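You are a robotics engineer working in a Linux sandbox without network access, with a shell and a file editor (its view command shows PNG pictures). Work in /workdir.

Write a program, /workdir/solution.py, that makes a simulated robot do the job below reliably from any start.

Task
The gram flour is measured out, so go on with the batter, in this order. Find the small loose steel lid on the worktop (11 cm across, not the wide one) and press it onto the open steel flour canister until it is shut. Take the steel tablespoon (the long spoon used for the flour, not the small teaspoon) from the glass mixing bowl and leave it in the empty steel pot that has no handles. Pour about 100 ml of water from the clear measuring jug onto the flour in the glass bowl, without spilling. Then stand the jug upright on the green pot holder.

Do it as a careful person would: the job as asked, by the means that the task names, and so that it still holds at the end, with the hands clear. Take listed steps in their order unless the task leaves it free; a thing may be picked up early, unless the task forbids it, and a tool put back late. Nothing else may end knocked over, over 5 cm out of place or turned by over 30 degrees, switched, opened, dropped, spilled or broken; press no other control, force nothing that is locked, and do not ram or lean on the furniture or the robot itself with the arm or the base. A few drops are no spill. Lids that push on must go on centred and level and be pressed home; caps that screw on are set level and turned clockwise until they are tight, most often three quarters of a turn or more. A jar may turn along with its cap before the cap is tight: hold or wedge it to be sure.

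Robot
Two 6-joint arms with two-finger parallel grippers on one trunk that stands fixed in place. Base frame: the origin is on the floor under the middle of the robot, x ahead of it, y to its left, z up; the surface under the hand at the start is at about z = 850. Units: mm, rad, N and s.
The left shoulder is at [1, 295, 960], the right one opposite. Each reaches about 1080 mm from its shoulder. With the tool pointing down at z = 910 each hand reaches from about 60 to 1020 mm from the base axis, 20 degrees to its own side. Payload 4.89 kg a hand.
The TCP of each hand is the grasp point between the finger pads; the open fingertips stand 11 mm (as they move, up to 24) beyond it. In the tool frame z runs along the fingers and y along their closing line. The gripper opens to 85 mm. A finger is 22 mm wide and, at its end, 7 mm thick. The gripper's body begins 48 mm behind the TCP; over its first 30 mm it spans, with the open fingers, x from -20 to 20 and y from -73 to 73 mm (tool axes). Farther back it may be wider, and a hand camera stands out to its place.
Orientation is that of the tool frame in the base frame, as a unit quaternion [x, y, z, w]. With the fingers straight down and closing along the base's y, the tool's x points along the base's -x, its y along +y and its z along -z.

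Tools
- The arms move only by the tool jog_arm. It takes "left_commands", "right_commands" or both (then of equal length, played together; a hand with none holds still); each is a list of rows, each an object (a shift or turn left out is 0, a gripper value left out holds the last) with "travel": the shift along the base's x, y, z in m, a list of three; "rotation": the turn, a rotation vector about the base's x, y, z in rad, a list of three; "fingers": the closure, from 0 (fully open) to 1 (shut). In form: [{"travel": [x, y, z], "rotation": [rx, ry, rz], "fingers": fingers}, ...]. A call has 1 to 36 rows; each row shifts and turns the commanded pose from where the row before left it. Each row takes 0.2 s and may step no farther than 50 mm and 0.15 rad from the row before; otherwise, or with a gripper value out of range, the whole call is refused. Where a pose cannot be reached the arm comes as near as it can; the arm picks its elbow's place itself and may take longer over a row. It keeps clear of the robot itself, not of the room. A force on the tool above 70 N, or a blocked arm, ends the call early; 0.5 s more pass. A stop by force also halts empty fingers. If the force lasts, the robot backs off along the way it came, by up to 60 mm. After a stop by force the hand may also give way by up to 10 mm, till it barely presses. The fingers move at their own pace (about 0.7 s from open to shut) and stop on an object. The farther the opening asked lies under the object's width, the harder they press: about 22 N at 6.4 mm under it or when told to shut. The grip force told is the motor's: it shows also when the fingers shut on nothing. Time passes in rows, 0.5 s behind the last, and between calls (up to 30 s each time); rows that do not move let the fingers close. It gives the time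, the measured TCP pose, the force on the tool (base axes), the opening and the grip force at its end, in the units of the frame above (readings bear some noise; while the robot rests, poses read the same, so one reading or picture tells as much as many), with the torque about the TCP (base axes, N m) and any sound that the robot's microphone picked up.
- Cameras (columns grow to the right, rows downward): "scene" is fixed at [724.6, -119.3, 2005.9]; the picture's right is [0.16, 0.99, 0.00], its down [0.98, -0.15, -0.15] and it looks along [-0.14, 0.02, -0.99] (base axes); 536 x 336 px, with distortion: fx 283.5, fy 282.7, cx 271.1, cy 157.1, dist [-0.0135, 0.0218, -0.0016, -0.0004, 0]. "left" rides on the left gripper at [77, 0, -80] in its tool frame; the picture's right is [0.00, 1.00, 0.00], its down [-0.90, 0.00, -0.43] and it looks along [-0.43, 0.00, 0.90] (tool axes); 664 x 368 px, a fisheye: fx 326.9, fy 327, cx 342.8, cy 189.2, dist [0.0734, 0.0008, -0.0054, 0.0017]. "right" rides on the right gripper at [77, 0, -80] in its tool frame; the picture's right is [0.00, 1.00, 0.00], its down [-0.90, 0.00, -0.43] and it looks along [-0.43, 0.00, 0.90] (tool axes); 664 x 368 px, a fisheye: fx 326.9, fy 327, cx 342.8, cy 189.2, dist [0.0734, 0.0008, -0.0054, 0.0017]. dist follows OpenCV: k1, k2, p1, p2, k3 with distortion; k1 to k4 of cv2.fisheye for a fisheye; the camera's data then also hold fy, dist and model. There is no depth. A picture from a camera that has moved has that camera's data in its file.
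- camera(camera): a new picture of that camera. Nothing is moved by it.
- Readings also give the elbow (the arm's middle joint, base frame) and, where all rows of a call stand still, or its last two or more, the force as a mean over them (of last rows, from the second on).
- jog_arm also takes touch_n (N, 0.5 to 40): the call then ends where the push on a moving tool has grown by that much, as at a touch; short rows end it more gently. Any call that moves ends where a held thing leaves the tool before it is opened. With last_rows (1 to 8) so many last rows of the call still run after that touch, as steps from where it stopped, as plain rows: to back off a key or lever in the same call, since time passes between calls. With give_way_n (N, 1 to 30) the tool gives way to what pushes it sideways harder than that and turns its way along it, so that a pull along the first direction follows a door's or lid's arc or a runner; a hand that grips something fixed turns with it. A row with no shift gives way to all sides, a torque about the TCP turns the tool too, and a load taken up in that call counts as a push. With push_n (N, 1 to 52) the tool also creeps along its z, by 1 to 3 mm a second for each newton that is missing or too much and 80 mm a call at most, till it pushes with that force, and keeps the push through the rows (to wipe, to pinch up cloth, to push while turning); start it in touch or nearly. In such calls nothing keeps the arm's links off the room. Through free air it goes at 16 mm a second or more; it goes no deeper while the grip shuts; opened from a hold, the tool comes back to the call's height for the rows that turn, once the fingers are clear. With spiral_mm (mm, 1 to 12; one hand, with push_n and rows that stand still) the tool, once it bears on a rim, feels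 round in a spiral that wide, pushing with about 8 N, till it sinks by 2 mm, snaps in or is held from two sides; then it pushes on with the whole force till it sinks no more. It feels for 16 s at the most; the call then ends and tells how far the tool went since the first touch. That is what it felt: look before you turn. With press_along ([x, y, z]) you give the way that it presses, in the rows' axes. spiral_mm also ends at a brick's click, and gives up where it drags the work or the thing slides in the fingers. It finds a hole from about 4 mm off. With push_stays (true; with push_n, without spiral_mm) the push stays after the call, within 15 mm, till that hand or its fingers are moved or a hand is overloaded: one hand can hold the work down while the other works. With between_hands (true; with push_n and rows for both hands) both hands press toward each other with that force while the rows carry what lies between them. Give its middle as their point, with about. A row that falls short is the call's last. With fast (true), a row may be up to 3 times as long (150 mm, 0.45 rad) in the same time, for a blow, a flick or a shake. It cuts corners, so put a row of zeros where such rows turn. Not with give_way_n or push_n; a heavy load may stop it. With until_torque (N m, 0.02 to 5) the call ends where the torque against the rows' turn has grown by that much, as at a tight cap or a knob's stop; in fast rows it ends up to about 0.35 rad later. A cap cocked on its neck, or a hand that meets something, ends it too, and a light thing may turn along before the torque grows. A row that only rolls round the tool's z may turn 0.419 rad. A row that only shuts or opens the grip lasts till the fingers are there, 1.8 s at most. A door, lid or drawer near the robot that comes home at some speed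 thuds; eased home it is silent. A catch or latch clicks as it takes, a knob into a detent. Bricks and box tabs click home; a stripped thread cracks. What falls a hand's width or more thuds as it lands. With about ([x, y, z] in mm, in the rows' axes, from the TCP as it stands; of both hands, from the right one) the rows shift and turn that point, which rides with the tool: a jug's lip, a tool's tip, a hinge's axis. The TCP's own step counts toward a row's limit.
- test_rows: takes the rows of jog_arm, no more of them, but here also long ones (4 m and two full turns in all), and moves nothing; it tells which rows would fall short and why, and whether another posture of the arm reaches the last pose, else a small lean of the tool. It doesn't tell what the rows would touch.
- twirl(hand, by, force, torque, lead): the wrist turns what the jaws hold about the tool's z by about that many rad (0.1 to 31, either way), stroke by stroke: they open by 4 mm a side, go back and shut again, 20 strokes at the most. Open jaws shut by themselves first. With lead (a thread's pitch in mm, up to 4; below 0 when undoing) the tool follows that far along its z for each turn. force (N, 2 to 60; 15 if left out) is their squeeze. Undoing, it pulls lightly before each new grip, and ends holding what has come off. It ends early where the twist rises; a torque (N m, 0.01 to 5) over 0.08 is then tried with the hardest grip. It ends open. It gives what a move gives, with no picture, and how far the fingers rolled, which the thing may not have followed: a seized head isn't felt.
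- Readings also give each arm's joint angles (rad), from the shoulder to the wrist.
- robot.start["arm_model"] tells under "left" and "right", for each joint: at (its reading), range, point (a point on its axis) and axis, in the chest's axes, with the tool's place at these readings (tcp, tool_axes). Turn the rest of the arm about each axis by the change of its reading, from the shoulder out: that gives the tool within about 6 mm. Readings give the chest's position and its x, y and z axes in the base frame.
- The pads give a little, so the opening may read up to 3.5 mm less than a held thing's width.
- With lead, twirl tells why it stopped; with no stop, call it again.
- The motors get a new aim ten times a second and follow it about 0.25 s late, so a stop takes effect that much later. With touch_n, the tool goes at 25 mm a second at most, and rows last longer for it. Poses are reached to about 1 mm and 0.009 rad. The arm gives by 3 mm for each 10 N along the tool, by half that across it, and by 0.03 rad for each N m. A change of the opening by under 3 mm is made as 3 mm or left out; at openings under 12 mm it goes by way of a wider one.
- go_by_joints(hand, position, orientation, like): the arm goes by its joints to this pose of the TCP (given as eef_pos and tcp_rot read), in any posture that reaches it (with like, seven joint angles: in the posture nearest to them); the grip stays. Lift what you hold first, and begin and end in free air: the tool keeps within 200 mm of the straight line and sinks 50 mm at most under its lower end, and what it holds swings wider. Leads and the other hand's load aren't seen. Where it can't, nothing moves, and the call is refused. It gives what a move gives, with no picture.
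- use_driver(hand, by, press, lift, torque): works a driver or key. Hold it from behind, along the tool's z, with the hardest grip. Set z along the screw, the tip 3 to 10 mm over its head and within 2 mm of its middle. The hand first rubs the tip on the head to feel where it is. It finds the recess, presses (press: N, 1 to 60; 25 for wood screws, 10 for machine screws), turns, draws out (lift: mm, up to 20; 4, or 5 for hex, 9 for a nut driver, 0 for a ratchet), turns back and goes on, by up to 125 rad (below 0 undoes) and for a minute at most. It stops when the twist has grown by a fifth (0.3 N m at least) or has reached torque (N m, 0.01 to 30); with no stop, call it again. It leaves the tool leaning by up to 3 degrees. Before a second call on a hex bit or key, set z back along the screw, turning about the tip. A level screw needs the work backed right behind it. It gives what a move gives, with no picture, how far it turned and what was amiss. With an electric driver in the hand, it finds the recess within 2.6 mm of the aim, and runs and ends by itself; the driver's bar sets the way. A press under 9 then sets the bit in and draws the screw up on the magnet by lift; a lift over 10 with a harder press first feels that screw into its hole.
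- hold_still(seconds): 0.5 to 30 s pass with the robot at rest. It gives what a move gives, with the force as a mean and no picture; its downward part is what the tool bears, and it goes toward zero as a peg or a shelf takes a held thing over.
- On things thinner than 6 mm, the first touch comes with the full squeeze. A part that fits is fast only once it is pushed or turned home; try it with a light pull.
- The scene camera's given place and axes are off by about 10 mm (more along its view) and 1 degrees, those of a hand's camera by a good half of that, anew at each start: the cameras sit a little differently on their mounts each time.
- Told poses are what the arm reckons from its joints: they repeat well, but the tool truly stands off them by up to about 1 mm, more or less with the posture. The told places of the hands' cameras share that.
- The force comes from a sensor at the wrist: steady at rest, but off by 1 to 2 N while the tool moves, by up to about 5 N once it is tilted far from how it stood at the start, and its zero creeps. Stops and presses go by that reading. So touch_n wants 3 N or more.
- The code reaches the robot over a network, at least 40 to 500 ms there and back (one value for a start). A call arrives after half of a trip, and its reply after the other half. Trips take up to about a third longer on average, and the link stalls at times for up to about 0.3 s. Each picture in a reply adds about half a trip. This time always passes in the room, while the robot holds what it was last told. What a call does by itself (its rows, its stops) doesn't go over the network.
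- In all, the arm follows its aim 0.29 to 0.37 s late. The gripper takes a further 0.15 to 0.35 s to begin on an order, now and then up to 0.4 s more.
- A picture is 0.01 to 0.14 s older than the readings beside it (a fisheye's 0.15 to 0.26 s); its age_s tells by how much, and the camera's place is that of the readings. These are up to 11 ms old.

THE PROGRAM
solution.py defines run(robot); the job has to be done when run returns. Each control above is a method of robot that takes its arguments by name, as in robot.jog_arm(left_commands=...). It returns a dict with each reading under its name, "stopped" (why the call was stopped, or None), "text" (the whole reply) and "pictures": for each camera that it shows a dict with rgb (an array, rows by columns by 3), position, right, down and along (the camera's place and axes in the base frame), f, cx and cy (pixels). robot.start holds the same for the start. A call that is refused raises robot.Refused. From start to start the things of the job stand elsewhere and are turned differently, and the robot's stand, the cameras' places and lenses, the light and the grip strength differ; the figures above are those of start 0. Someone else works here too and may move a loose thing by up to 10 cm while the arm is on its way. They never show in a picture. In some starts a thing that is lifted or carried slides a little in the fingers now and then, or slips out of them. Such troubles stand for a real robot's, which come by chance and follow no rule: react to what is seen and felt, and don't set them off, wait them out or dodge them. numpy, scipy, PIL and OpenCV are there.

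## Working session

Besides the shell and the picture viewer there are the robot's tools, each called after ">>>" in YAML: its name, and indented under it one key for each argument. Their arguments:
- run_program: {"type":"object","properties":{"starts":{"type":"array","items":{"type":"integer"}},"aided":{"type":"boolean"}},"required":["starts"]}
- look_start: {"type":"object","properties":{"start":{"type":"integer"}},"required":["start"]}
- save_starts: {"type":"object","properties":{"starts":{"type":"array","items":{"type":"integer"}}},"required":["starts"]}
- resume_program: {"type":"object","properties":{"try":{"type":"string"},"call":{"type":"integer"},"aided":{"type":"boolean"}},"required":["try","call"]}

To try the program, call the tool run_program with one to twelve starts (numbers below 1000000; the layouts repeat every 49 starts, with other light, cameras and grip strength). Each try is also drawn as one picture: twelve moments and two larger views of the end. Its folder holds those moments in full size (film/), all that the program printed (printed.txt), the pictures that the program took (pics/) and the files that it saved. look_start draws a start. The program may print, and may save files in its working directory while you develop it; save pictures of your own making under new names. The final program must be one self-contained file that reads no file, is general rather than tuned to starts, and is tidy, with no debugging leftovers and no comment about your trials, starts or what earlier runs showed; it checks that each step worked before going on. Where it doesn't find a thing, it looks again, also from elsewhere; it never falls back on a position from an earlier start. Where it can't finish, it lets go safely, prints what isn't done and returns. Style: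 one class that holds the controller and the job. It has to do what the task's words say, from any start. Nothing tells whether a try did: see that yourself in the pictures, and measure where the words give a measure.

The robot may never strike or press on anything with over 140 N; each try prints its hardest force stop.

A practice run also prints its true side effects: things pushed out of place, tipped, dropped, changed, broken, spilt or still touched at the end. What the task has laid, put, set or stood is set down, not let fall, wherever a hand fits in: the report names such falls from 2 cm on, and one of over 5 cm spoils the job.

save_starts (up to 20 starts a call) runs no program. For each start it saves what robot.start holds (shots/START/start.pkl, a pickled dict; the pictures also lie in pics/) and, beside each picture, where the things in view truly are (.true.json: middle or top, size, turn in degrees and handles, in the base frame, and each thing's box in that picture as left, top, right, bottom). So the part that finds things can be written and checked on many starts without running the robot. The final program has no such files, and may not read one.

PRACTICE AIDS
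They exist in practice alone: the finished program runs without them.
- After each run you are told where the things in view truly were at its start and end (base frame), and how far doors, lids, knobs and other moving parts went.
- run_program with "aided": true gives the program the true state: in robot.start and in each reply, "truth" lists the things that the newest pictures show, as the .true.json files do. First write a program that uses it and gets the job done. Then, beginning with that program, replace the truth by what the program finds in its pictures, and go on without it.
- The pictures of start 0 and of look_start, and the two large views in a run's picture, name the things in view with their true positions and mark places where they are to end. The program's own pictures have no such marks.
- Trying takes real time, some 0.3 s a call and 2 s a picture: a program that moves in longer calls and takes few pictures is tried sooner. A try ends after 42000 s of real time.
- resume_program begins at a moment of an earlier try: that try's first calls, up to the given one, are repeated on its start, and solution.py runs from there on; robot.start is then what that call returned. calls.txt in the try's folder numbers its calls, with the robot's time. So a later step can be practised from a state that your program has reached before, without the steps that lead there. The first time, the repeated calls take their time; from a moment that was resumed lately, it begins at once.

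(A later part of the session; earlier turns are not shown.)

```bash
cd /workdir/dev; sed -n 420,800p main.py
```

```text
    fits = [fit_handle(views, np.r_[tips[i], side[i] + skew[i], 26]) for i in np.argsort(-score)[:3]]
    handle, quality = max(fits, key=lambda fit: fit[1])
    return handle if quality > 0.45 else None


def on_jug(points, foot, way):
    """Points of the jug's own frame, for a jug that stands there with its spout that way."""
    return foot + points @ turned(Z, way).T


def jug_rim(half=178.0, spout=11.6):
    angles = np.linspace(-half, half, round(half / 2) + 1)
    return ring(np.zeros(3), RIMS["jug"][0] + spout * np.exp(-(angles / 17.5) ** 2), HEIGHT["jug"], 0, half)


def fit_jug(views, foot, way):
    """The jug's foot and the bearing of its spout near a guess of them, and how well they fit."""
    values, quality = fit_edges(lambda x: [(view, on_jug(jug_rim(), x[:3], x[3])) for view in views],
                                np.r_[foot, way], (4, 4, 3 if len(views) > 1 else 0.3, 5))
    return values[:3], values[3], quality


def spout_way(views, foot):
    """The rough bearing of the jug's spout, told by the spout and by the handle opposite."""
    ways = np.arange(0, 360, 4.0)

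    def all_round(points):
        return np.array([on_jug(points, foot, way) for way in ways])

    def handle(aside):
        return all_round(np.linspace([-86, aside, 135], [-62, aside, 135], 8))

    score = 0
    for view in views:
        score = score + alignment(view, all_round(jug_rim(32))) - alignment(view, all_round(jug_rim(16, 0)))
        for sign in (-1, 1):
            sheen = pick(view["grey"], project(view, handle(5 * sign))).mean(1).clip(0, 0.5)
            score = score + (alignment(view, handle(11.8 * sign)) + sheen) / 2
    return ways[score.argmax()]


def water_in_jug(views, foot):
    """The water in the standing jug in ml, from the height of its surface over its floor; None if unclear."""
    floor, depths = 3.1, []

    def bore(level):
        return 47.8 + 0.073 * level

    for view in views:
        side = bearing(view["position"] - foot)
        base, sure = fit_edges(lambda x: [(view, ring(at_height(x, foot[2]), bore(floor), floor, side, 72))],
                               foot[:2], (4, 4), (5, 2.5, 2.5))
        base, levels = at_height(base, foot[2]), np.arange(20, 110, 0.5)
        score = alignment(view, np.array([ring(base, bore(level), level, side, 120) for level in levels]))
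        (level,), clear = fit_edges(lambda x: [(view, ring(base, bore(x[0]), x[0], side, 120))],
                                    [levels[score.argmax()]], [3], (3, 2.5))
        if sure > 0.5 and clear > 0.4:
            depths.append(level)
    if len(depths) < 2 or np.ptp(depths) > 1.6:
        return None
    return np.pi * (bore(np.mean(depths)) ** 3 - bore(floor) ** 3) / (3 * 0.073) / 1000


# Planning grips

def lid_hands(side, centre, tilt=0.0, standoff=0.0):
    """Both hands' poses on the lid: the right one on that side, the left one opposite and raised by tilt."""
    Q = turned(np.cross(Z, heading(side)), tilt)
    return {hand: (centre + Q @ ((LID_GRIP[0] + standoff) * heading(way) + LID_GRIP[1] * Z), Q @ leaning(way, LID_LEAN))
            for hand, way in (("right", side), ("left", side + 180))}


def lid_course(side, lid, canister, standoff):
    """The hands' poses at the corners of the lid's way to the canister."""
    rim = canister + HEIGHT["canister"] * Z
    return [lid_hands(side, *place, standoff) for place in
            ((lid + 150 * Z, 0), (lid, 0), (lid + 150 * Z, 0), (rim + 100 * Z, 0), (rim, LID_TILT), (rim, 0))]


def lid_sides(lid, canister):
    """The sides from which the right hand may take the lid, best first: clear of the canister and in reach."""
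    balls = np.array([(0, sign * y, z, r) for sign in (-1, 1) for y, z, r in ((56, -40, 20), (54, -70, 20), (42, 0, 12))]
                     + [(0, 0, -100, 43), (77, 0, -88, 30), (45, 0, -100, 28)])

    def merit(side):
        room = min((apart((p + balls[:, :3] @ R.T).T, canister) - 52 - balls[:, 3]).min()
                   for standoff in (0, 8) for p, R in lid_hands(side, lid, 0, standoff).values())
        reach = min(leeway(hand, [poses[hand] for poses in lid_course(side, lid, canister, 0)]) for hand in HANDS)
        return min(30, room, 2 * reach + 12) - 0.05 * abs(side + 70)

    return sorted(range(-180, 20, 3), key=merit, reverse=True)


def rim_pinch(angle, lean, sign, height):
    """A grip on the jug's wall, in the jug's frame: so far round from the spout, leaning along the wall."""
    out = heading(angle)
    along = sign * np.cross(Z, out)
    back = unit(Z + 0.09 * out) * np.cos(np.radians(lean)) + along * np.sin(np.radians(lean))
    return 56 * out + height * Z, frame(-back, along)


def holding(grip, foot, way):
    """The tool's pose for that grip on an upright jug."""
    return on_jug(grip[0], foot, way), turned(Z, way) @ grip[1]


def tipping(grip, bowl, tilt):
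    """The tool's pose for that grip with the jug tilted so far; its lip is over the flour before any water runs."""
    forward = heading(POUR_WAY)
    Q = turned(np.cross(Z, forward), tilt) @ turned(Z, POUR_WAY)
    short, height = (np.interp(tilt, (28, 38, 48, 60, 70), values)
                     for values in ((70, 35, 10, 10, 10), (228, 185, 150, 128, 115)))
    lip = bowl - 10 * forward - short * X + height * Z
    return lip + Q @ (grip[0] - JUG_LIP), Q @ grip[1]


def tilt_that_keeps(ml):
    """The tool's tilt at which the jug keeps so much water."""
    return 57.7 + (412 - ml) / 21.8


def jug_course(foot, way, goal, turn, u):
    """The jug's foot and bearing part of the way to a goal; it turns mostly once it has left its place."""
    return foot + u * (goal - foot), way + u * u * turn


def plan_jug_carry(foot, way, goal, turns, others):
    """An upright grip and one of these turns that keep the arm in reach and the handle off the other things."""
    def merit(plan):
        grip, turn = plan
        course = [jug_course(foot, way, goal, turn, u) for u in np.linspace(0, 1, 11)]
        poses = [raised(holding(grip, *place), 30) for place in course]
        bulk = np.array([p + R @ part - place[0] for (p, R), place in zip(poses, course)
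                         for part in ((107, 0, -90), (0, 73, -60), (0, -73, -60))])
        room = min(apart(base - 100 * heading(spout), other) - radius
                   for base, spout in course[1:] for other, radius in others)
        return (10 * min(20, leeway("right", [backed(poses[0], 40)] + poses) - 10) + 5 * min(25, room)
                + bulk[:, 1].min() - 0.3 * bulk[:, 0].max() - 0.2 * abs(turn))

    grips = [rim_pinch(side * angle, 0, sign, 110) for angle in (65, 90, 115, 140) for side in (-1, 1) for sign in (-1, 1)]
    return max(((grip, turn) for grip in grips for turn in turns), key=merit)


class Cook:
    """Drives the two arms and does the job."""

    def __init__(self, robot):
        self.robot = robot
        self.state = dict(robot.start)
        self.aim = {hand: self.pose(hand) for hand in HANDS}
        self.mount = {camera: np.zeros(6) for camera in HANDS + ("scene",)}
        self.scene = None
        self.at = {}  # where each thing was last seen
        self.spout = 0.0  # the bearing of the jug's spout
        self.pinch = 0.0  # the opening at which the fingers closed on the jug's wall
        # The lid between the hands: each hand's side, the lid's middle and tilt, and the trim of each hand's aim.
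        self.sides, self.lid, self.trim, self.rest_force = {}, None, {}, 0.0
        self.snapped = False  # whether the lid was heard going home

    def work(self):
        steps = [(self.close_canister, "press the lid onto the canister"),
                 (self.move_spoon, "leave the tablespoon in the pot"),
                 (self.pour_water, "pour 100 ml of water onto the flour"),
                 (self.stand_jug, "stand the jug on the pot holder")]
        for done, (step, _) in enumerate(steps):
            try:
                step()
            except (RuntimeError, self.robot.Refused) as trouble:
                print(f"Stopped: {trouble}. Not done: {'; '.join(task for _, task in steps[done:])}.")
                with suppress(self.robot.Refused):
                    self.let_go()
                break
        with suppress(self.robot.Refused):
            self.park(*HANDS)

    # Readings and motion

    def pose(self, hand):
        return (np.array(self.state[hand + "_eef_pos"], float),
                Rotation.from_quat(self.state[hand + "_tcp_rot"]).as_matrix())

    def force(self, hand):
        return np.array(self.state[hand + "_force"], float)

    def width(self):
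        return self.state["right_gripper_width"]

    def holds(self):
        """Whether something is pinched in the right hand."""
        return 1.5 < self.width() < 25 and self.state["right_grip_force"] > 5

    def rows(self, paths):
        """The commands that take the hands from where they are aimed through these poses."""
        return {hand + "_commands": [{"travel": ((p - p0) / 1000).tolist(), "rotation": rotvec(R @ R0.T).tolist()}
                                     for (p0, R0), (p, R) in zip([self.aim[hand]] + path, path)]
                for hand, path in paths.items()}

    def play(self, paths, fingers=None, **options):
        """Runs the hands through these poses, one to a row. Gives the reason if they did not get there."""
        stop = None
        while not stop and any(paths.values()):
            lead = shares(max(rows_between(self.aim[hand], path[0], 49, 0.145) for hand, path in paths.items()))
            paths = {hand: straight(self.aim[hand], path[0], lead) + path[1:] for hand, path in paths.items()}
            commands = self.rows({hand: path[:36] for hand, path in paths.items()})
            if fingers is not None:
                for rows in commands.values():
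                    rows[0]["fingers"] = fingers
            self.state.update(self.robot.jog_arm(**commands, **options))
            stop = self.state["stopped"]
            self.snapped |= "heard: snap" in self.state["text"]
            for hand, path in paths.items():
                self.aim[hand], paths[hand] = path[:36][-1], path[36:]
                gap = np.linalg.norm(self.pose(hand)[0] - self.aim[hand][0]) - 0.6 * np.linalg.norm(self.force(hand))
                if self.state["stopped"] or gap > 4:
                    self.aim[hand] = self.pose(hand)
                if gap > 15 and not stop and not paths[hand]:
                    stop = "out of reach"
        return stop

    def move(self, goals, step=35.0, rest=0, **options):
        """Moves the hands straight to these poses, by so many mm a row."""
        parts = shares(max(rows_between(self.aim[hand], goal, step, 0.1) for hand, goal in goals.items()), rest=rest)
        return self.play({hand: straight(self.aim[hand], goal, parts) for hand, goal in goals.items()}, **options)

    def shift(self, hand, by, **options):
        return self.move({hand: (self.aim[hand][0] + by, self.aim[hand][1])}, **options)

    def settle(self, goals):
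        """Moves to these poses in free air and takes out what the arms are off by."""
        self.move(goals, step=25, rest=1)
        self.aim.update({hand: self.pose(hand) for hand in goals})
        self.move(goals, rest=1)

    def travel(self, goals, fingers=None):
        """Takes the hands to these poses, high over the things on the worktop."""
        count = 1
        for hand, goal in goals.items():
            path = [self.aim[hand]] + sweep(hand, self.aim[hand], goal, 20)
            turn = max(np.linalg.norm(rotvec(b[1] @ a[1].T)) for a, b in zip(path, path[1:]))
            count = max(count, 20 * turn / 0.13, np.linalg.norm(goal[0] - path[0][0]) / 45)
        stop = self.play({hand: sweep(hand, self.aim[hand], goal, count) + [goal] * 2
                          for hand, goal in goals.items()}, fingers)
        self.aim.update({hand: self.pose(hand) for hand in goals})
        return stop

    def grip(self, hand, fingers):
        self.play({hand: [self.aim[hand]] * 3}, fingers)

    def withdraw(self, *hands):
        """Draws the hands back along their fingers till they are over everything on the worktop."""
        self.aim.update({hand: self.pose(hand) for hand in hands})
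        goals = {hand: backed(self.aim[hand], np.clip(TOP + 230 - self.aim[hand][0][2], 0, 230)) for hand in hands}
        for _ in range(3):
            if not self.move(goals, step=15):
                return

    def park(self, *hands, aside=420.0):
        if min(self.pose(hand)[0][2] for hand in hands) < TOP + 175:
            self.withdraw(*hands)
        self.travel({hand: (np.array([410.0, aside if hand == "left" else -aside, TOP + 470]), leaning(180, 0))
                     for hand in hands}, 0.0)

    def carry_along(self, path):
        """Takes what the right hand holds through these poses. False if it was lost or met something."""
        for _ in range(4):
            stop = self.play({"right": path})
            if not stop or "left the tool" not in stop or not self.holds():
                return not stop and self.holds()
            path = path[np.argmin([rows_between(self.aim["right"], pose, 50, 0.15) for pose in path]):]
        return False

    def carry(self, goal, step, rest=0):
        parts = shares(rows_between(self.aim["right"], goal, step, 0.07), ease=True, rest=rest)
        return self.carry_along(straight(self.aim["right"], goal, parts))

    def set_down(self, height, fingers, touches=1):
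        """Lowers the right hand toward that height till what it holds touches, then opens it and draws it back."""
        low = (at_height(self.aim["right"][0], height), self.aim["right"][1])
        for _ in range(touches):
            if not (self.holds() and self.move({"right": low}, step=3, touch_n=4)):
                break
        self.grip("right", fingers)
        self.withdraw("right")

    def let_go(self):
        """Puts down whatever is still held."""
        if self.lid is not None:
            self.put_lid_back()
        elif self.holds():
            self.set_down(TOP + 25, 0.5)

    # Looking

    def view(self, camera):
        self.state.update(self.robot.camera(camera=camera))
        return remounted(make_view(self.state["pictures"][camera]), self.mount[camera])

    def look(self, hand, target, distance, side=0.0, slant=GAZE):
        """A view of the target, from a side counted from that of the hand's shoulder."""
        pose = viewpoint(hand, target, distance, side, slant)
        if pose is not None:
            self.travel({hand: pose}, 0.0)
        return self.view(hand)

    def survey(self, aside):
        self.park(*HANDS, aside=aside)
        self.scene = self.view("scene")

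    def watch(self, name, hand, guess, side=0.0):
        """Looks for a thing near a guess till it is seen twice in one place. Gives that place or None."""
        for looks in range(5):
            distance = 300 if name in ("lid", "canister", "pot") else 340
            view = self.look(hand, guess + 0.7 * HEIGHT[name] * Z, distance, side, 25 if guess[0] > 650 else GAZE)
            place = spot(name, [view], guess)
            if place is None or (looks and apart(place, guess) < 5):
                return place
            guess = place
        return None

    def glance(self, name):
        """Looks for a thing from afar with the left hand, while the right one is busy over it."""
        place = spot(name, [self.look("left", self.at[name], 560, -20, 42)], self.at[name])
        self.park("left")
        return place

    def find(self, name, hand, decoys=()):
        """Finds a thing where it was last seen, or else where the scene camera suggests."""
        taken = [self.at[other] for other in ("canister", "pot", "bowl") if other != name and other in self.at]

        def free(place):
            return place is not None and all(apart(place, other) > 45 for other in taken + list(decoys))

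        for attempt, (aside, side) in enumerate(((420, 0), (420, -40), (520, 40))):
            if attempt or self.scene is None:
                self.survey(aside)
            guesses = [self.at[name]] if name in self.at else []
            guesses += [place for _, place in candidates([self.scene], name, (680, 30, TOP), 480, 3.0, 4 + attempt)]
            for guess in filter(free, guesses):
                place = self.watch(name, hand, guess, side)
                if free(place):
                    self.at[name] = place
                    return place
        raise RuntimeError(f"the {name} was not found")

    def calibrate(self, hand):
        """Learns how the hand's camera sits by looking at the canister's rim from several sides."""
        for attempt in range(3):
            canister = self.find("canister", hand)
            views = [self.look(hand, canister + HEIGHT["canister"] * Z, distance + 15 * attempt, side, slant)
                     for distance, side, slant in ((300, 0, 15), (180, -90, 27), (170, 0, 32), (180, 90, 27))]
            mount = fit_mount(views, canister)
            if mount is not None:
                self.mount[hand] = mount
                return
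            del self.at["canister"]
        raise RuntimeError(f"the {hand} camera could not be calibrated")

    # The lid. It is wider than a gripper opens, so each hand's two fingertips bear on one side of it.

    def close_canister(self):
        self.calibrate("right")
        self.park("right")
        self.calibrate("left")
        for _ in range(5):
            if self.take_lid() and self.seat_lid():
                self.press_lid()
                return
            self.put_lid_back()
            self.park("right")
        raise RuntimeError("the lid could not be set on the canister")

    def lid_hands(self, centre, tilt=0.0, standoff=0.0):
        return lid_hands(self.sides["right"], centre, tilt, standoff)

    def choose_sides(self, lid, canister):
        """Picks the best grip on the lid with which the arms stay clear of each other all the way."""
        sides = lid_sides(lid, canister)

        def clear(side):
            course = lid_course(side, lid, canister, -4)
            paths = {hand: sweep(hand, self.aim[hand], course[0][hand], 12) + [poses[hand] for poses in course[1:]]
```

```bash
cd /workdir/dev; sed -n 800,1215p main.py
```

```text
            paths = {hand: sweep(hand, self.aim[hand], course[0][hand], 12) + [poses[hand] for poses in course[1:]]
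                     for hand in HANDS}
            return "would fall short" not in self.robot.test_rows(**self.rows(paths))["text"]

        side = next(filter(clear, sides[:25]), sides[0])
        self.sides = {"right": side, "left": side + 180}

    def steer_lid(self, course):
        """Runs the held lid through these places and tilts. False if the hands were stopped."""
        poses = [self.lid_hands(*place) for place in course]
        stop = self.play({hand: [(pose[hand][0] + self.trim[hand], pose[hand][1]) for pose in poses] for hand in HANDS})
        self.lid = course[-1]
        if stop:
            off = np.mean([self.pose(hand)[0] - poses[-1][hand][0] for hand in HANDS], axis=0)
            self.lid = (self.lid[0] + off, self.lid[1])
        return not stop

    def carry_lid(self, centre, tilt=0.0, step=1.0, rest=0):
        """Takes the lid straight there, going on after a stop only if it is still in the hands."""
        for _ in range(3):
            start, tilted = self.lid
            count = max(np.linalg.norm(centre - start), 1.2 * abs(tilt - tilted)) / step
            if self.steer_lid([(start + u * (centre - start), tilted + u * (tilt - tilted))
                               for u in shares(count, rest=rest)]):
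                return True
            if self.held_lid([self.view(hand) for hand in HANDS]) is None:
                break
        return False

    def squeeze(self):
        """The force with which the hands press on the lid."""
        return self.force("left") @ heading(self.sides["left"]) - self.rest_force

    def squeeze_lid(self, newtons):
        for _ in range(4):
            lack = newtons - self.squeeze()
            if abs(lack) < 1.5:
                break
            for hand, side in self.sides.items():
                self.trim[hand] -= heading(side) * np.clip(lack / 4, -1.5, 1.5)
            if not self.steer_lid([self.lid] * 3):
                break

    def true_up_lid(self):
        """Takes out what the arms give under the squeeze, without changing it."""
        axis = heading(self.sides["right"])
        off = {hand: pose[0] - self.pose(hand)[0] for hand, pose in self.lid_hands(*self.lid).items()}
        for hand in HANDS:
            self.trim[hand] += off[hand] - axis * ((off[hand] - off["left"]) @ axis)
        return self.steer_lid([self.lid] * 4)

    def held_lid(self, views):
        """Where the lid is seen to be, if it sits between the fingers as it should; else None."""
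        centre, tilt = self.lid[0], self.lid[1] * np.cross(Z, heading(self.sides["right"]))
        seen = fit_lid(views, centre, tilt)
        if seen is None or apart(seen[0], centre) > 6 or abs(seen[0][2] - centre[2]) > 3.5:
            return None
        return seen[0] if np.linalg.norm(seen[1] - tilt) < 2.8 else None

    def take_lid(self):
        canister, lid = self.find("canister", "left"), self.find("lid", "left")
        self.choose_sides(lid, canister)
        axis = heading(self.sides["right"])
        self.travel(self.lid_hands(lid + 175 * Z, standoff=25), 0.0)
        self.settle(self.lid_hands(lid + 135 * Z, standoff=8))
        lid = spot("lid", [self.view("left")], lid, 30)
        if lid is None or apart(lid, self.at["lid"]) > 5:
            return False
        if self.move(self.lid_hands(lid + 30 * Z, standoff=8), step=5, rest=1, touch_n=6):
            return False
        self.settle(self.lid_hands(lid + 30 * Z, standoff=8))
        seen = fit_lid([self.view(hand) for hand in HANDS], lid)
        if seen is None or np.linalg.norm(seen[0] - lid) > 5:
            return False
        lid = at_height(seen[0], TOP)
        if self.move(self.lid_hands(lid, standoff=8), step=4, touch_n=6):
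            return False
        self.shift("left", 10 * axis, step=2.5, rest=2)
        self.rest_force = self.force("left") @ -axis
        self.lid = (at_height(self.pose("left")[0], TOP) + LID_GRIP[0] * axis, 0.0)
        self.move({"right": self.lid_hands(self.lid[0], standoff=1.5)["right"]}, step=2, rest=1)
        self.trim = {hand: self.aim[hand][0] - pose[0] for hand, pose in self.lid_hands(*self.lid).items()}
        self.squeeze_lid(6)
        if not self.carry_lid(self.lid[0] + 8 * Z, step=2, rest=1):
            return False
        self.squeeze_lid(15)
        self.true_up_lid()
        return self.held_lid([self.view(hand) for hand in HANDS]) is not None

    def aim_lid(self):
        """Holds the lid over the canister, where both are in view. Gives the aim that centres it on the rim."""
        for _ in range(4):
            if not self.carry_lid(self.at["canister"] + (HEIGHT["canister"] + 100) * Z, step=15, rest=3):
                return None
            views = [self.view(hand) for hand in HANDS]
            lid, before = self.held_lid(views), self.at["canister"]
            rim, quality = fit_edges(
                lambda x: [(view, ring(at_height(x, TOP), RIMS["canister"][0], HEIGHT["canister"], side, 124))
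                           for view, side in zip(views, (self.sides[hand] for hand in HANDS))],
                before[:2], (5, 5), line=True)
            canister = at_height(rim, TOP) if quality > 0.5 else spot("canister", views, before)
            if lid is None or canister is None:
                return None
            self.at["canister"] = canister
            if quality > 0.5 and apart(canister, before) < 4:
                return canister + HEIGHT["canister"] * Z + self.lid[0] - lid
        return None

    def hook_lid(self, rim):
        """Hooks the lid's low edge over the rim and levels it while drawing it along, so that the canister follows
        and stays centred. True if it then goes down freely till it is felt on its seat."""
        def hooked(drawn, tilt=LID_TILT, depth=3.5):
            return rim + drawn * heading(self.sides["left"]) + (52 * np.sin(np.radians(tilt)) - depth) * Z, tilt

        def load():
            return sum(self.force(hand)[2] for hand in HANDS)

        if not (self.carry_lid(*hooked(-7, 0, -20), step=12) and self.carry_lid(*hooked(-7, depth=-6), step=2.5, rest=3)
                and self.true_up_lid()):
            return False
        free = load()
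        levelling = [hooked(2 + 9 * u, LID_TILT * (1 - u), 3.5 + 1.5 * u) for u in shares(30, rest=2)]
        if not (self.carry_lid(*hooked(-7), step=1.5) and self.carry_lid(*hooked(2), rest=2)
                and self.steer_lid(levelling)):
            return False
        if load() > free + 4:  # an edge rests on the rim: rock the lid
            self.carry_lid(*hooked(11, -2, 1), step=0.5, rest=3)
        if self.carry_lid(*hooked(9.5, 0, 5), rest=3) and load() < free + 4:
            if any(self.carry_lid(*hooked(9.5, 0, depth), rest=3) and load() > free + 3 for depth in (14, 15.5, 17)):
                return True
        self.carry_lid(*hooked(9.5, -3, -2), step=0.7)  # tilted the other way, a jammed lid comes off by itself
        return False

    def seat_lid(self):
        """Sets the lid on the canister and lets go once it is seen to be down over the rim all round."""
        if not self.carry_lid(at_height(self.lid[0], TOP + HEIGHT["canister"] + 20), step=15):
            return False
        for _ in range(3):
            rim = self.aim_lid()
            if rim is None:
                return False
            if self.hook_lid(rim):
                seen = fit_lid([self.view(hand) for hand in HANDS], self.lid[0])
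                if seen is not None and seen[0][2] + 56 * np.radians(np.linalg.norm(seen[1])) < rim[2] - 3:
                    self.at["lid"] = at_height(seen[0], TOP)
                    self.release_lid()
                    return True
            self.at["canister"] = at_height(self.lid[0], TOP)
            if not self.carry_lid(self.lid[0] + 20 * Z, self.lid[1], step=1.5):
                break
            self.squeeze_lid(15)
        return False

    def release_lid(self):
        """Moves the hands apart, and then up over the canister."""
        self.aim.update({hand: self.pose(hand) for hand in HANDS})
        self.lid = None
        self.move({hand: (self.aim[hand][0] + 9 * heading(side), leaning(side, LID_LEAN))
                   for hand, side in self.sides.items()}, step=3)
        self.lift_hands()

    def lift_hands(self):
        self.move({hand: (at_height(p, max(p[2], TOP + 195)), R) for hand, (p, R) in self.aim.items()}, step=12)

    def put_lid_back(self):
        """Sets the lid down where it was taken from, if it is still in the hands, and draws them back."""
        if self.lid is None:
            self.lift_hands()
            return
        seen = fit_lid([self.view(hand) for hand in HANDS], self.lid[0])
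        if self.squeeze() > 4.5 if seen is None else seen[0][2] > TOP + 3:
            sunk = 3 if seen is None else self.lid[0][2] - seen[0][2]
            if apart(self.lid[0], self.at["lid"]) > 15:
                high = TOP + HEIGHT["canister"] + 25
                self.carry_lid(at_height(self.lid[0], max(self.lid[0][2], high)), step=10)
                self.carry_lid(at_height(self.at["lid"], high), step=12)
            self.carry_lid(at_height(self.lid[0], TOP + max(sunk, 0) + 1), step=8, rest=1)
        self.release_lid()

    def press_lid(self):
        """Presses the lid's middle with closed fingers till it snaps home or is felt to have sunk."""
        self.park("right")
        over = (self.at["lid"] + (HEIGHT["canister"] + 42) * Z, leaning(self.sides["left"], 0))
        self.move({"left": raised(over, 60)}, fingers=1.0)

        def feel():
            self.settle({"left": over})
            touched = self.shift("left", -22 * Z, step=3, touch_n=4)
            return self.pose("left")[0][2] if touched else None

        now = feel()
        for newtons in (48, 52, 52):
            if now is None:
                break
            before = now
            self.play({"left": [self.aim["left"]] * 12}, push_n=newtons)
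            self.aim["left"] = self.pose("left")
            self.shift("left", 35 * Z, step=8, rest=1)
            now = feel()
            if now is not None and (self.snapped or now < before - 0.7):
                break
        if now is None or now > TOP + HEIGHT["canister"] + 30:
            raise RuntimeError("the lid did not go home")
        self.park("left")

    # The spoon

    def move_spoon(self):
        self.find("pot holder", "right")
        self.find("pot", "right")
        for _ in range(5):
            lean = self.take_spoon()
            if lean is not None and self.lay_spoon(lean):
                return
            self.let_go()
            self.withdraw("right")
        raise RuntimeError("the tablespoon could not be moved")

    def take_spoon(self):
        """Pinches the end of the handle by its edges and lifts it out. Gives the tool's lean, or None."""
        bowl = self.find("bowl", "right")
        views = [self.view("right")] + [self.look("right", bowl + 90 * Z, 270, side, 28) for side in (-45, 45)]
        handle = spot_handle(views, "bowl", bowl)
        if handle is None:
            return None

        def grasp(lean):
            along = heading(handle[3]) * np.cos(np.radians(handle[4])) + Z * np.sin(np.radians(handle[4]))
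            return backed((handle[:3] - 17 * along, leaning(handle[3], lean)), -3)

        def lifted(lean):
            p, R = grasp(lean)
            return [(p + out * heading(handle[3]) + up * Z, R) for out, up in ((12, 15), (45, 90), (130, 180))]

        lean = next((lean for lean in range(0, 30, 3)
                     if leeway("right", [backed(grasp(lean), 90), grasp(lean)] + lifted(lean)) > 5), 30)
        self.travel({"right": backed(grasp(lean), 90)}, 0.45)
        self.settle({"right": backed(grasp(lean), 90)})
        view = self.view("right")
        seen, quality = fit_handle([view], handle)
        if quality < 0.4 or apart(seen, handle) > 5:
            return None
        handle = fit_handle(views + [view], handle)[0]
        self.move({"right": backed(grasp(lean), 40)}, step=12)
        if self.move({"right": grasp(lean)}, step=5, touch_n=5):
            return None
        self.grip("right", 1.0)
        if self.holds() and all(self.carry(pose, step=step) for pose, step in zip(lifted(lean), (5, 15, 25))):
            return lean
        return None

    def lay_spoon(self, lean):
        """Stands the spoon's bowl in the pot with the handle over the rim, and checks that it stays there."""
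        for _ in range(4):
            pot = self.at["pot"]

            def merit(side):
                room = min(apart(pot + 110 * heading(side), self.at[name]) for name in ("canister", "pot holder"))
                return min(room, 150) - 0.1 * abs(wrapped(side - homeward("right", pot)))

            side = max(range(-180, 180, 10), key=merit)
            over = (pot + 97 * heading(side) + 280 * Z, leaning(side, lean - 10))
            self.travel({"right": over})
            self.settle({"right": over})
            seen = spot("pot", [self.view("right")], pot)
            if seen is not None and apart(seen, pot) < 4:
                break
            if seen is None:
                self.park_with_spoon()
                seen = self.watch("pot", "left", pot)
                self.park("left")
            self.at["pot"] = pot if seen is None else seen
        else:
            return False
        if not self.carry(raised(over, -115), step=20):
            return False
        self.set_down(over[0][2] - 195, 0.5)
        pot = self.find("pot", "right")
        views = [self.look("right", pot + 60 * heading(side) + 90 * Z, 240, wrapped(side - homeward("right", pot)) + turn, 25)
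                 for turn in (-35, 35)]
        return spot_handle(views, "pot", pot, side + np.arange(-45, 45, 1.5)) is not None

    def park_with_spoon(self):
        self.travel({"right": (np.array([500.0, -330.0, TOP + 350]), self.aim["right"][1])})

    # The jug

    def locate_jug(self):
        """Finds the standing jug and the way that its spout points. Gives the water in it in ml, or None."""
        decoys = []
        for attempt in range(4):
            foot = self.find("jug", "right", decoys)
            views = [self.view("right")]
            views += [self.look("right", foot + 70 * Z, 300, side - 12 * attempt, 42) for side in (10, -55)]
            foot, way, quality = fit_jug(views, foot, spout_way(views, foot))
            if quality > 0.55:
                self.at["jug"], self.spout = at_height(foot, self.at["jug"][2]), wrapped(way)
                return water_in_jug(views[1:], self.at["jug"])
            if quality < 0.45:
                decoys.append(foot)
        raise RuntimeError("the jug was not seen clearly")

    def take_jug(self, grip):
        """Pinches the jug's wall. False if the jug is no longer there or the pinch is empty."""
        pose = holding(grip, self.at["jug"], self.spout)
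        self.travel({"right": backed(pose, 130)}, 0.56)
        self.settle({"right": backed(pose, 75)})
        foot, way, quality = fit_jug([self.view("right")], self.at["jug"], self.spout)
        if quality > 0.3 and apart(foot, self.at["jug"]) < 5 and not self.move({"right": pose}, step=6, touch_n=5):
            self.grip("right", 1.0)
            self.pinch = self.width()
            if self.holds():
                return True
            self.grip("right", 0.56)
        self.withdraw("right")
        return False

    def slack(self):
        """How much thinner the pinch has got, as it does when the jug's curved wall slides off the pads."""
        return max(self.pinch - self.width(), 0.0)

    def carry_jug(self, pose, step, rest=0):
        """False if the jug did not get there, or has slid too far to go on with it."""
        return self.carry(pose, step, rest) and self.slack() < SLACK

    def shift_jug(self, goal, turns, lift, onto=None):
        """Carries the jug upright to a place on the worktop, or onto the named thing, and stands it there."""
        foot, way = self.at["jug"], self.spout
        others = [(self.at[name], RIMS[name][-1]) for name in ("bowl", "pot")]
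        grip, turn = plan_jug_carry(foot, way, goal, turns, others)
        if not self.take_jug(grip):
            return
        course = [raised(holding(grip, *jug_course(foot, way, goal, turn, u)), lift)
                  for u in shares(max(abs(turn) / 4.5, apart(foot, goal) / 16), ease=True, rest=2)]
        if self.carry_jug(raised(holding(grip, foot, way), lift), 10) and self.carry_along(course):
            seen = self.glance(onto) if onto else None
            if seen is not None and apart(seen, goal) > 15:
                goal = at_height(seen, goal[2])
                self.carry(raised(holding(grip, goal, way + turn), lift), 12)
            if lift > 45:
                self.carry(raised(holding(grip, goal, way + turn), 45), 12)
            self.at["jug"] = goal
        self.set_down(self.at["jug"][2] + grip[0][2] - 3, 0.56, touches=2)

    def pour_water(self):
        """Brings the jug to where the arm can pour from, then pours in goes and reads the level after each."""
        bowl = self.find("bowl", "right")
        full, meant, extra = None, None, 0.0
        for _ in range(10):
            water = self.locate_jug()
            if water is None:
                continue
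            full = water if full is None else full
            if full - water > POUR_ML - 13:
                print(f"Poured about {full - water:.0f} ml.")
                return
            if meant is not None:
                extra, meant = extra + np.clip(water - meant, 0, 30), None
            stand, turn = bowl + [-150, -190, 0], wrapped(POUR_WAY - self.spout)
            if abs(turn) > 12 or apart(self.at["jug"], stand) > 25:
                self.shift_jug(stand, (turn, turn - np.copysign(360, turn)), 28)
            elif self.pour(bowl, tilt_that_keeps(full - POUR_ML - extra)):
                meant = full - POUR_ML
            else:
                bowl = self.find("bowl", "right")
        raise RuntimeError("the water could not be measured out")

    def pour(self, bowl, tilt):
        """Tips the jug so far over the bowl and stands it back. False if it was not tipped that far."""
        grip = rim_pinch(-153, 28, 1, 117)
        if not self.take_jug(grip):
            return False
        standing = holding(grip, self.at["jug"], self.spout)
        way = []

        def reach(pose, step, rest=0):
            way.append(pose)
            return self.carry_jug(pose, step, rest)

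        def bowl_in_place():
            score, seen = candidates([self.view("right")], "bowl", bowl, 120, 1.25, 1)[0]
            return score > 1.1 and apart(seen, bowl) < 22

        tipped = (reach(raised(standing, 115), 12) and reach(tipping(grip, bowl, 28), 16, rest=2) and bowl_in_place()
                  and reach(tipping(grip, bowl, 38), 16) and reach(tipping(grip, bowl, 48), 8, rest=1))
        slid = self.slack() > 0.25
        if tipped:
            tilt -= 1.6 if slid else 0  # a jug that has slid may hang steeper by that much
            tipped = self.carry_along([tipping(grip, bowl, 48 + u * (tilt - 48)) for u in shares(2 * (tilt - 48), rest=15)])
        else:
            way.pop()
        for pose in way[::-1]:
            if self.holds():
                self.carry(raised(pose, 0 if self.slack() < SLACK else 35), 16)
        if self.holds() and self.slack() < SLACK:
            self.carry(raised(standing, 45), 16)
        self.set_down(standing[0][2] - 3, 0.62, touches=2)
        return tipped and not slid

    def stand_jug(self):
        holder = self.find("pot holder", "right")
        for _ in range(4):
            self.shift_jug(holder + HEIGHT["pot holder"] * Z, range(-90, 91, 30), 110, "pot holder")
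            holder = self.find("pot holder", "right")
            if apart(self.find("jug", "right"), holder) < 30:
                return
            self.locate_jug()
        raise RuntimeError("the jug could not be stood on the pot holder")


def run(robot):
    Cook(robot).work()
```

```bash
cd /workdir/dev; cat x6.py; cat build.py; cat tail.py; cat rep.sh; cat ed.py
```

```text
def close_canister(self):
    self.calibrate("right"); self.park("right"); self.calibrate("left")
    k = 0; TR = 12
    def out(*a): builtins.print(*a, file=open('trials.txt', 'a'))
    def load(): return sum(self.force(h)[2] for h in HANDS)
    def can(): return TRUTH[NAMES['canister']]
    def lid(): return TRUTH[NAMES['lid']]
    def rel(): return (can()['yaw'] - lid()['yaw']) % 22.5
    def twist(by):
        s0 = self.sides['right']; T0 = dict(self.trim); U = shares(max(2, abs(by) / 1.5), rest=1)
        self.play({h: [(lid_hands(s0 + by * u, *self.lid)[h][0] + turned(Z, by * u) @ T0[h], lid_hands(s0 + by * u, *self.lid)[h][1]) for u in U] for h in HANDS})
        self.sides = {h: s + by for h, s in self.sides.items()}; self.trim = {h: turned(Z, by) @ t for h, t in T0.items()}
    for j in range(6):
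        if k >= TR or can()['tilt'] > 2: break
        if not self.take_lid(): out('TAKE FAILED'); self.put_lid_back(); self.park('right'); continue
        side0 = self.sides['right']
        self.carry_lid(at_height(self.lid[0], TOP + 145), step=15)
        while k < TR:
            self.carry_lid(self.at["canister"] + 225 * Z, step=15, rest=1)
            want = (self.sides['right'] + rel() - 11.25 - side0 + 11.25) % 22.5 - 11.25 + side0
            twist(want - self.sides['right'])
            axis = heading(self.sides["right"]); across = np.cross(Z, axis)
            rim = self.aim_lid()
            if rim is None: out('AIM NONE', true('canister'), true('lid')); break
            d0, d1 = [(2, 2.5), (3, 3.5), (4, 5.5)][k % 3]
            k += 1; r0 = rel()
            c0 = np.array(can()['centre'], float); l0 = np.array(lid()['centre'], float) - 9 * Z
            err = l0 - self.lid[0] + rim - at_height(c0, 975)
            def hooked(drawn, tilt=8, depth=None, aside=0):
                depth = d1 - (d1 - d0) * tilt / 8 if depth is None else depth
                return rim - drawn * axis + aside * across + (52 * np.sin(np.radians(tilt)) - depth) * Z, tilt
            self.carry_lid(*hooked(-7, 0, -20), step=12); self.carry_lid(*hooked(-7, depth=-6), step=2.5, rest=3); self.true_up_lid()
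            free = load()
            self.carry_lid(*hooked(-7), step=1.5); self.carry_lid(*hooked(2), rest=2)
            s = ['%.1f' % (load() - free)]
            drawn, tilt, aside, backs, wedged = 2, 8, 0, 0, False
            while tilt > 0 and backs < 3:
                down = 2 if tilt > 6 else 1
                drawn, tilt = drawn + 1.0 * down, tilt - down
                self.carry_lid(*hooked(drawn, tilt, aside=aside), step=0.4 * down, rest=1)
                if tilt < 5: s.append('%d:%.1f' % (tilt, load() - free))
                if load() > free + 3:
                    backs += 1; tilt = min(tilt + 2.0, 8); aside = (0, 1.5, -1.5, 0, 0)[backs]; drawn += 1.5
                    s.append('c%d l%d BACK' % (can()['tilt'], lid()['tilt']))
                    self.carry_lid(*hooked(drawn, tilt, aside=aside), step=0.5, rest=2)
                    s.append('(%.1f c%d)' % (load() - free, can()['tilt']))
                    if load() < free - 1.8:
                        wedged = True; s.append('WEDGE')
                        self.carry_lid(*hooked(drawn, 1, aside=aside), step=0.7, rest=1); s.append('p%.1f' % (load() - free))
                        self.carry_lid(*hooked(drawn - 8, 1, aside=aside), step=0.7, rest=2); s.append('r%.1f c%d l%d' % (load() - free, can()['tilt'], lid()['tilt']))
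                        drawn -= 8
                        break
            ok = backs < 3 and not wedged
            if ok: self.carry_lid(*hooked(drawn - 1, 0, 7, aside=aside), rest=2); s.append('D:%.1f' % (load() - free))
            out('V%d' % ((k - 1) % 3), 'OK  ' if ok else 'FAIL', 'err %4.1f %4.1f %4.1f' % (err @ axis, err @ across, err[2]), 'rel %.0f>%.0f' % (r0, rel()), ' '.join(s), 'l%d' % lid()['tilt'])
            if ok and load() < free + 3: self.carry_lid(*hooked(drawn - 7, 0, 7, aside=aside), rest=1)
            self.at["canister"] = at_height(self.lid[0], TOP)
            self.carry_lid(self.lid[0] + 12 * Z, self.lid[1], step=1.5, rest=3)
            for n in range(4):
                if can()['centre'][2] < 915: break
                out('LIFTED', true('canister'), '%.1f' % (load() - free))
                c = self.lid[0]; self.steer_lid([(c - (can()['centre'][2] - 915) * Z, t) for t in (2, 4, 0, -4, 0, 4, 0, -4, 0)]); self.carry_lid(c, 0, step=2, rest=3)
            self.squeeze_lid(15)
            if k % 4 == 0: break
        if self.lid is not None: self.carry_lid(at_height(self.lid[0], 1040), step=10); twist(side0 - self.sides['right'])
        self.put_lid_back(); self.park('right')
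Cook.close_canister = close_canister
import sys
s=open('/workdir/dev/main.py').read()
if 'final' not in sys.argv: s+=open('/workdir/dev/tail.py').read()
for a in sys.argv[1:]:
    if a=='lid': s+='\nCook.move_spoon = Cook.pour_water = Cook.stand_jug = lambda s: None\n'
    elif a.endswith('.py'): s+='\n'+open('/workdir/dev/'+a).read()
open('/workdir/solution.py','w').write(s); compile(s,'s','exec')


# ---- dev logging ----
import builtins, pickle, sys, traceback, time
np.set_printoptions(precision=1, suppress=True, linewidth=200)
LOG, TRUTH, CUR = [], {}, {}
NAMES = {'lid': 'gram flour canister lid', 'canister': 'gram flour canister', 'pot': 'small steel pot', 'bowl': 'glass mixing bowl', 'spoon': 'steel tablespoon', 'jug': 'measuring jug', 'pot holder': 'pot holder'}
def note(*a): builtins.print('%5.0f' % CUR['c'].state['time_s'], *a, file=open('notes.txt', 'a'))
def short(v):
    if isinstance(v, (tuple, list)): return '(' + ' '.join(short(x) for x in v) + ')'
    if isinstance(v, np.ndarray): return str(v) if v.ndim == 1 else 'M'
    if isinstance(v, dict): return 'V'
    if isinstance(v, (float, np.floating)): return '%.2f' % v
    return str(v)[:30]
def true(n):
    t = TRUTH.get(NAMES[n]); return '' if not t else 'T%s y%d t%d' % ([int(x) for x in t['centre']], t['yaw'], t['tilt'])
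class Spy:
    def __init__(s, r): s.r = r; s.start = r.start; s.Refused = r.Refused
    def see(s, reply):
        t = reply.get('truth') or []
        for t in (t['things'] if isinstance(t, dict) else t):
            o = TRUTH.get(t['name']); TRUTH[t['name']] = t
            if o and t['name'] not in ('soup spoon', NAMES['lid'], NAMES['spoon'], NAMES['jug']) and np.linalg.norm(np.array(o['centre']) - t['centre']) > 3: note('MOVED', t['name'], o['centre'], t['centre'])
        who = '/'.join(f.name for f in traceback.extract_stack()[:-2] if f.name in TOPS)
        if reply.get('stopped'): note('STOP' if 'as much as' not in reply['stopped'] else 'touch', who, reply['stopped'][:62] if 'as much as' not in reply['stopped'] else '', 'z %.1f %.1f' % (reply['left_eef_pos'][2], reply['right_eef_pos'][2]), 'w%.1f' % reply['right_gripper_width'])
        x = [l for l in reply['text'].split('\n') if not l.startswith(('left', 'right', 'chest', 'time', 'stopped', 'taken', 'truth')) and l]
        if x: note('TEXT', who, str(x)[:200])
        return reply
    def jog_arm(s, **k): return s.see(s.r.jog_arm(**k))
    def test_rows(s, **k):
        r = s.r.test_rows(**k); note('test', r['text'][:150]); return r
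    def camera(s, **k): return s.see(s.r.camera(**k))
    def __getattr__(s, n): return getattr(s.r, n)
TOPS = {n for n in dir(Cook) if n not in ('work', 'rows', 'play', 'move', 'shift', 'view', 'close_canister', 'move_spoon', 'steer_lid') and not n.startswith('_')}
_view = Cook.view
def view(self, camera):
    v = _view(self, camera); p = self.state['pictures'][camera]
    who = '/'.join(f.name for f in traceback.extract_stack()[:-1] if f.name in TOPS)
    LOG.append(dict(tag=who, cam=camera, mount=self.mount[camera], at=dict(self.at), spout=self.spout, sides=dict(self.sides), lid=self.lid, pic={k: x for k, x in p.items() if k != 'rgb'}, truth=dict(TRUTH), read={k: x for k, x in self.state.items() if k not in ('pictures', 'truth', 'arm_model', 'text')}))
    v['n'] = len(LOG) - 1
    return v
Cook.view = view
_play = Cook.play
def play(self, paths, *a, **k):
    r = _play(self, paths, *a, **k)
    if self.lid is not None:
        ax = heading(self.sides['right']); B = np.array([ax, np.cross(Z, ax), Z]); c = self.lid[0]; q = self.state
        builtins.print('%5.0f' % q['time_s'], traceback.extract_stack()[-3].name[:9].ljust(9), 'z%.0f t%.1f' % (c[2], self.lid[1]), 'L', B @ (self.pose('left')[0] - c), 'R', B @ (self.pose('right')[0] - c), 'F', B @ self.force('left'), B @ self.force('right'), 'w', q['left_gripper_width'], q['right_gripper_width'], 'g', q['left_grip_force'], q['right_grip_force'], 'STOP' if r else '', file=open('lid.txt', 'a'))
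    if self.lid is None and self.holds(): builtins.print('%5.0f' % self.state['time_s'], '/'.join(f.name for f in traceback.extract_stack() if f.name in TOPS)[-40:], self.pose('right')[0], 'w', self.width(), 'F', self.force('right'), 'T', self.state['right_wrist_torque'], file=open('held.txt', 'a'))
    for h in paths:
        gap = np.linalg.norm(self.pose(h)[0] - paths[h][-1][0])
        if r in (None, 'out of reach') and gap > (8 if self.lid is None else 14) and 'push_n' not in k: note('SHORT', h, round(gap), '/'.join(f.name for f in traceback.extract_stack() if f.name in TOPS), paths[h][-1][0])
    return r
Cook.play = play
def spy(owner, name, thing=None, args=0):
    f = getattr(owner, name) if owner else globals()[name]
    def g(*a, **k):
        r = f(*a, **k); n = thing(a) if callable(thing) else thing
        note(' ' if not owner else '>', name, '#%d' % (len(LOG) - 1), short(a[bool(owner):bool(owner) + args]) if args else '', '=', short(r), true(n) if n else '', 'w%.1f' % CUR['c'].width() if owner and n in ('jug', 'spoon') else '', '')
        if name == 'take_lid': note('side', CUR['c'].sides['right'])
        return r
    setattr(owner, name, g) if owner else globals().__setitem__(name, g)
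spy(None, 'spot', lambda a: a[0], 1); spy(None, 'fit_mount'); spy(None, 'fit_lid', 'lid'); spy(None, 'spot_handle', 'spoon'); spy(None, 'water_in_jug'); spy(None, 'fit_jug', 'jug')
for n, t, k in (('take_lid', 'lid', 0), ('hook_lid', 'lid', 0), ('seat_lid', 'lid', 0), ('press_lid', 'lid', 0), ('take_spoon', 'spoon', 0), ('lay_spoon', 'spoon', 0), ('take_jug', 'jug', 0), ('shift_jug', 'jug', 1), ('pour', 'jug', 2), ('survey', None, 1)):
    if hasattr(Cook, n): spy(Cook, n, t, k)
def run(robot):
    c = CUR['c'] = Cook(Spy(robot))
    try: c.work()
    finally: pickle.dump(LOG, open('log.pkl', 'wb'))
#!/bin/bash
# condensed report of a run
for d in $(ls -d /workdir/runs/$1_start* | sort -t t -k3 -n); do echo "== ${d##*/}: $(head -1 $d/printed.txt | cut -c1-120)"; grep -E "STOP|SHORT|MOVED|> (take_lid|hook_lid|seat_lid|take_spoon|lay_spoon|take_jug|pour) .*= (False|None)|= None|survey" $d/notes.txt | grep -vE "press_lid|shift_jug #|survey #0|MOVED gram" | sed -e 's/stopped in row//' -e 's/the held thing left the tool/LEFT/' | cut -c1-140 | head -${2:-12}; echo "   ml:" $(grep water_in $d/notes.txt | awk '{print int($5)}') "| tilt" $(grep "> pour " $d/notes.txt | sed 's/.*\] \([0-9.]*\)) = \(.\).*/\1\2/') "| jugs" $(grep -c "> shift_jug" $d/notes.txt); done
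class Ed:
    def __init__(s,f='/workdir/dev/main.py'): s.f=f; s.s=open(f).read()
    def __call__(s,a,b,n=1):
        assert s.s.count(a)==n or (n==0 and s.s.count(a)),(a,s.s.count(a)); s.s=s.s.replace(a,b)
    def between(s,a,b,new):
        assert s.s.count(a)==1,(a,s.s.count(a)); i=s.s.index(a); j=s.s.index(b,i+len(a)); s.s=s.s[:i]+new+s.s[j:]
    def save(s): compile(s.s,'m','exec'); open(s.f,'w').write(s.s)
```

```bash
cd /workdir; ls runs | tail -12; for d in runs/036_*; do echo == $d; grep -E "V1|LIFT" $d/trials.txt | cut -c1-200; done
```

```text
035_start128
035_start139
035_start156
035_start205
035_start48
035_start58
036_start114
036_start116
036_start125
036_start132
036_start134
036_start138
== runs/036_start114
V1 OK   err -0.4  0.7  0.1 rel 11>12 -0.6 4:0.1 3:0.1 2:-0.3 1:-0.4 0:0.3 D:0.7 l1
LIFTED T[441, 177, 923] y-123 t0 -3.6
LIFTED T[440, 177, 920] y-123 t1 -3.7
V1 OK   err -0.3  0.0 -0.9 rel 12>13 -0.0 4:-0.7 3:0.1 2:-1.2 1:-0.3 0:0.2 D:3.8 l2
LIFTED T[433, 187, 922] y-123 t1 -3.8
LIFTED T[436, 183, 922] y-123 t2 -3.6
V1 OK   err -0.1 -0.8 -0.9 rel 11>10 -0.3 4:-1.0 3:-0.9 2:-0.1 1:-0.6 0:-0.2 D:4.6 l2
LIFTED T[432, 190, 923] y-126 t0 -4.1
== runs/036_start116
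V1 OK   err  0.7  0.6 -0.6 rel 11>10 0.1 4:-0.1 3:0.3 2:0.2 1:0.7 0:0.6 D:0.3 l1
V1 OK   err  0.5 -0.6 -1.0 rel 11>11 -1.6 4:-1.5 3:-1.3 2:-1.0 1:-0.7 0:-0.4 D:-0.5 l2
V1 OK   err -0.7 -0.6 -1.4 rel 11>12 -0.4 4:-0.4 3:-0.2 2:-1.5 1:-1.0 0:-0.2 D:14.6 l3
LIFTED T[418, 184, 920] y18 t0 -4.2
LIFTED T[419, 184, 920] y18 t0 -3.6
LIFTED T[417, 182, 922] y19 t3 -3.9
V1 OK   err  0.3  0.1 -0.9 rel 10>12 0.6 4:0.4 3:0.8 2:0.3 1:-0.5 0:0.3 D:-0.4 l0
LIFTED T[413, 186, 921] y21 t3 -3.5
== runs/036_start125
V1 OK   err  0.5  0.5 -0.5 rel 12>13 0.7 4:-0.1 3:-0.6 2:0.8 1:0.1 0:-0.6 D:2.7 l2
V1 OK   err  0.9  0.7  0.1 rel 11>12 0.1 4:-0.1 3:-0.1 2:-0.6 1:0.7 0:0.3 D:0.9 l2
LIFTED T[442, 83, 923] y3 t0 -4.1
LIFTED T[441, 83, 920] y3 t1 -3.5
V1 OK   err -0.4  0.3 -0.3 rel 11>12 -0.1 4:0.3 3:0.0 2:0.7 1:-0.5 0:-0.4 D:0.8 l2
V1 OK   err -0.3 -0.2 -0.2 rel 11>11 -0.2 4:0.2 3:-1.2 2:-0.5 1:-1.1 0:-0.3 D:0.1 l1
== runs/036_start132
V1 OK   err  0.8 -1.0 -0.0 rel 12>10 -0.7 4:-0.6 3:-0.3 2:-0.3 1:-0.3 0:-0.3 D:0.8 l1
V1 OK   err  0.6 -0.6 -0.7 rel 12>12 -0.2 4:0.0 3:-0.4 2:0.7 1:0.8 0:0.3 D:0.9 l0
V1 OK   err -0.8 -0.9 -0.7 rel 12>8 0.4 4:0.1 3:-0.5 2:-0.9 1:-0.6 0:-0.1 D:0.5 l1
LIFTED T[383, 141, 921] y84 t3 -3.6
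V1 OK   err -0.0 -1.3 -0.3 rel 10>12 0.1 4:0.6 3:0.9 2:0.9 1:0.9 0:0.6 D:1.5 l1
== runs/036_start134
V1 OK   err -1.1 -0.3 -0.2 rel 12>14 -0.4 4:-0.9 3:-0.5 2:-0.6 1:-0.7 0:-0.3 D:0.2 l2
V1 OK   err -0.5 -0.5 -0.2 rel 11>12 -1.3 4:-0.4 3:-1.0 2:-1.1 1:-0.5 0:-1.5 D:11.1 l2
LIFTED T[424, 231, 920] y52 t0 -4.4
LIFTED T[424, 231, 920] y52 t0 -4.8
V1 OK   err -0.2 -0.9 -0.4 rel 11>10 -0.1 4:-0.1 3:-0.5 2:-0.4 1:0.3 0:-0.0 D:0.1 l0
V1 OK   err -0.4 -0.9 -1.1 rel 11>16 1.1 4:-0.5 3:-0.3 2:-0.2 1:0.1 0:0.4 D:0.0 l1
== runs/036_start138
V1 OK   err  0.5 -0.5 -0.9 rel 10>12 -0.9 4:-0.2 3:-0.1 2:-0.6 1:-0.9 0:-0.3 D:2.7 l2
V1 OK   err -0.7 -0.4 -1.1 rel 12>12 -0.7 4:-0.2 3:-0.6 2:-0.8 1:-0.9 0:-1.1 D:1.8 l2
LIFTED T[529, 83, 923] y-5 t0 -3.3
LIFTED T[528, 84, 920] y-4 t2 -2.9
V1 OK   err  0.4 -0.1 -1.0 rel 12>10 0.9 4:-0.3 3:-0.4 2:0.1 1:0.9 0:0.0 D:0.8 l0
V1 OK   err -0.8  0.4 -0.9 rel 12>12 0.5 4:-0.3 3:-0.6 2:-1.0 1:-0.1 0:-0.5 D:4.6 l2
LIFTED T[515, 93, 922] y-3 t1 -3.7
```

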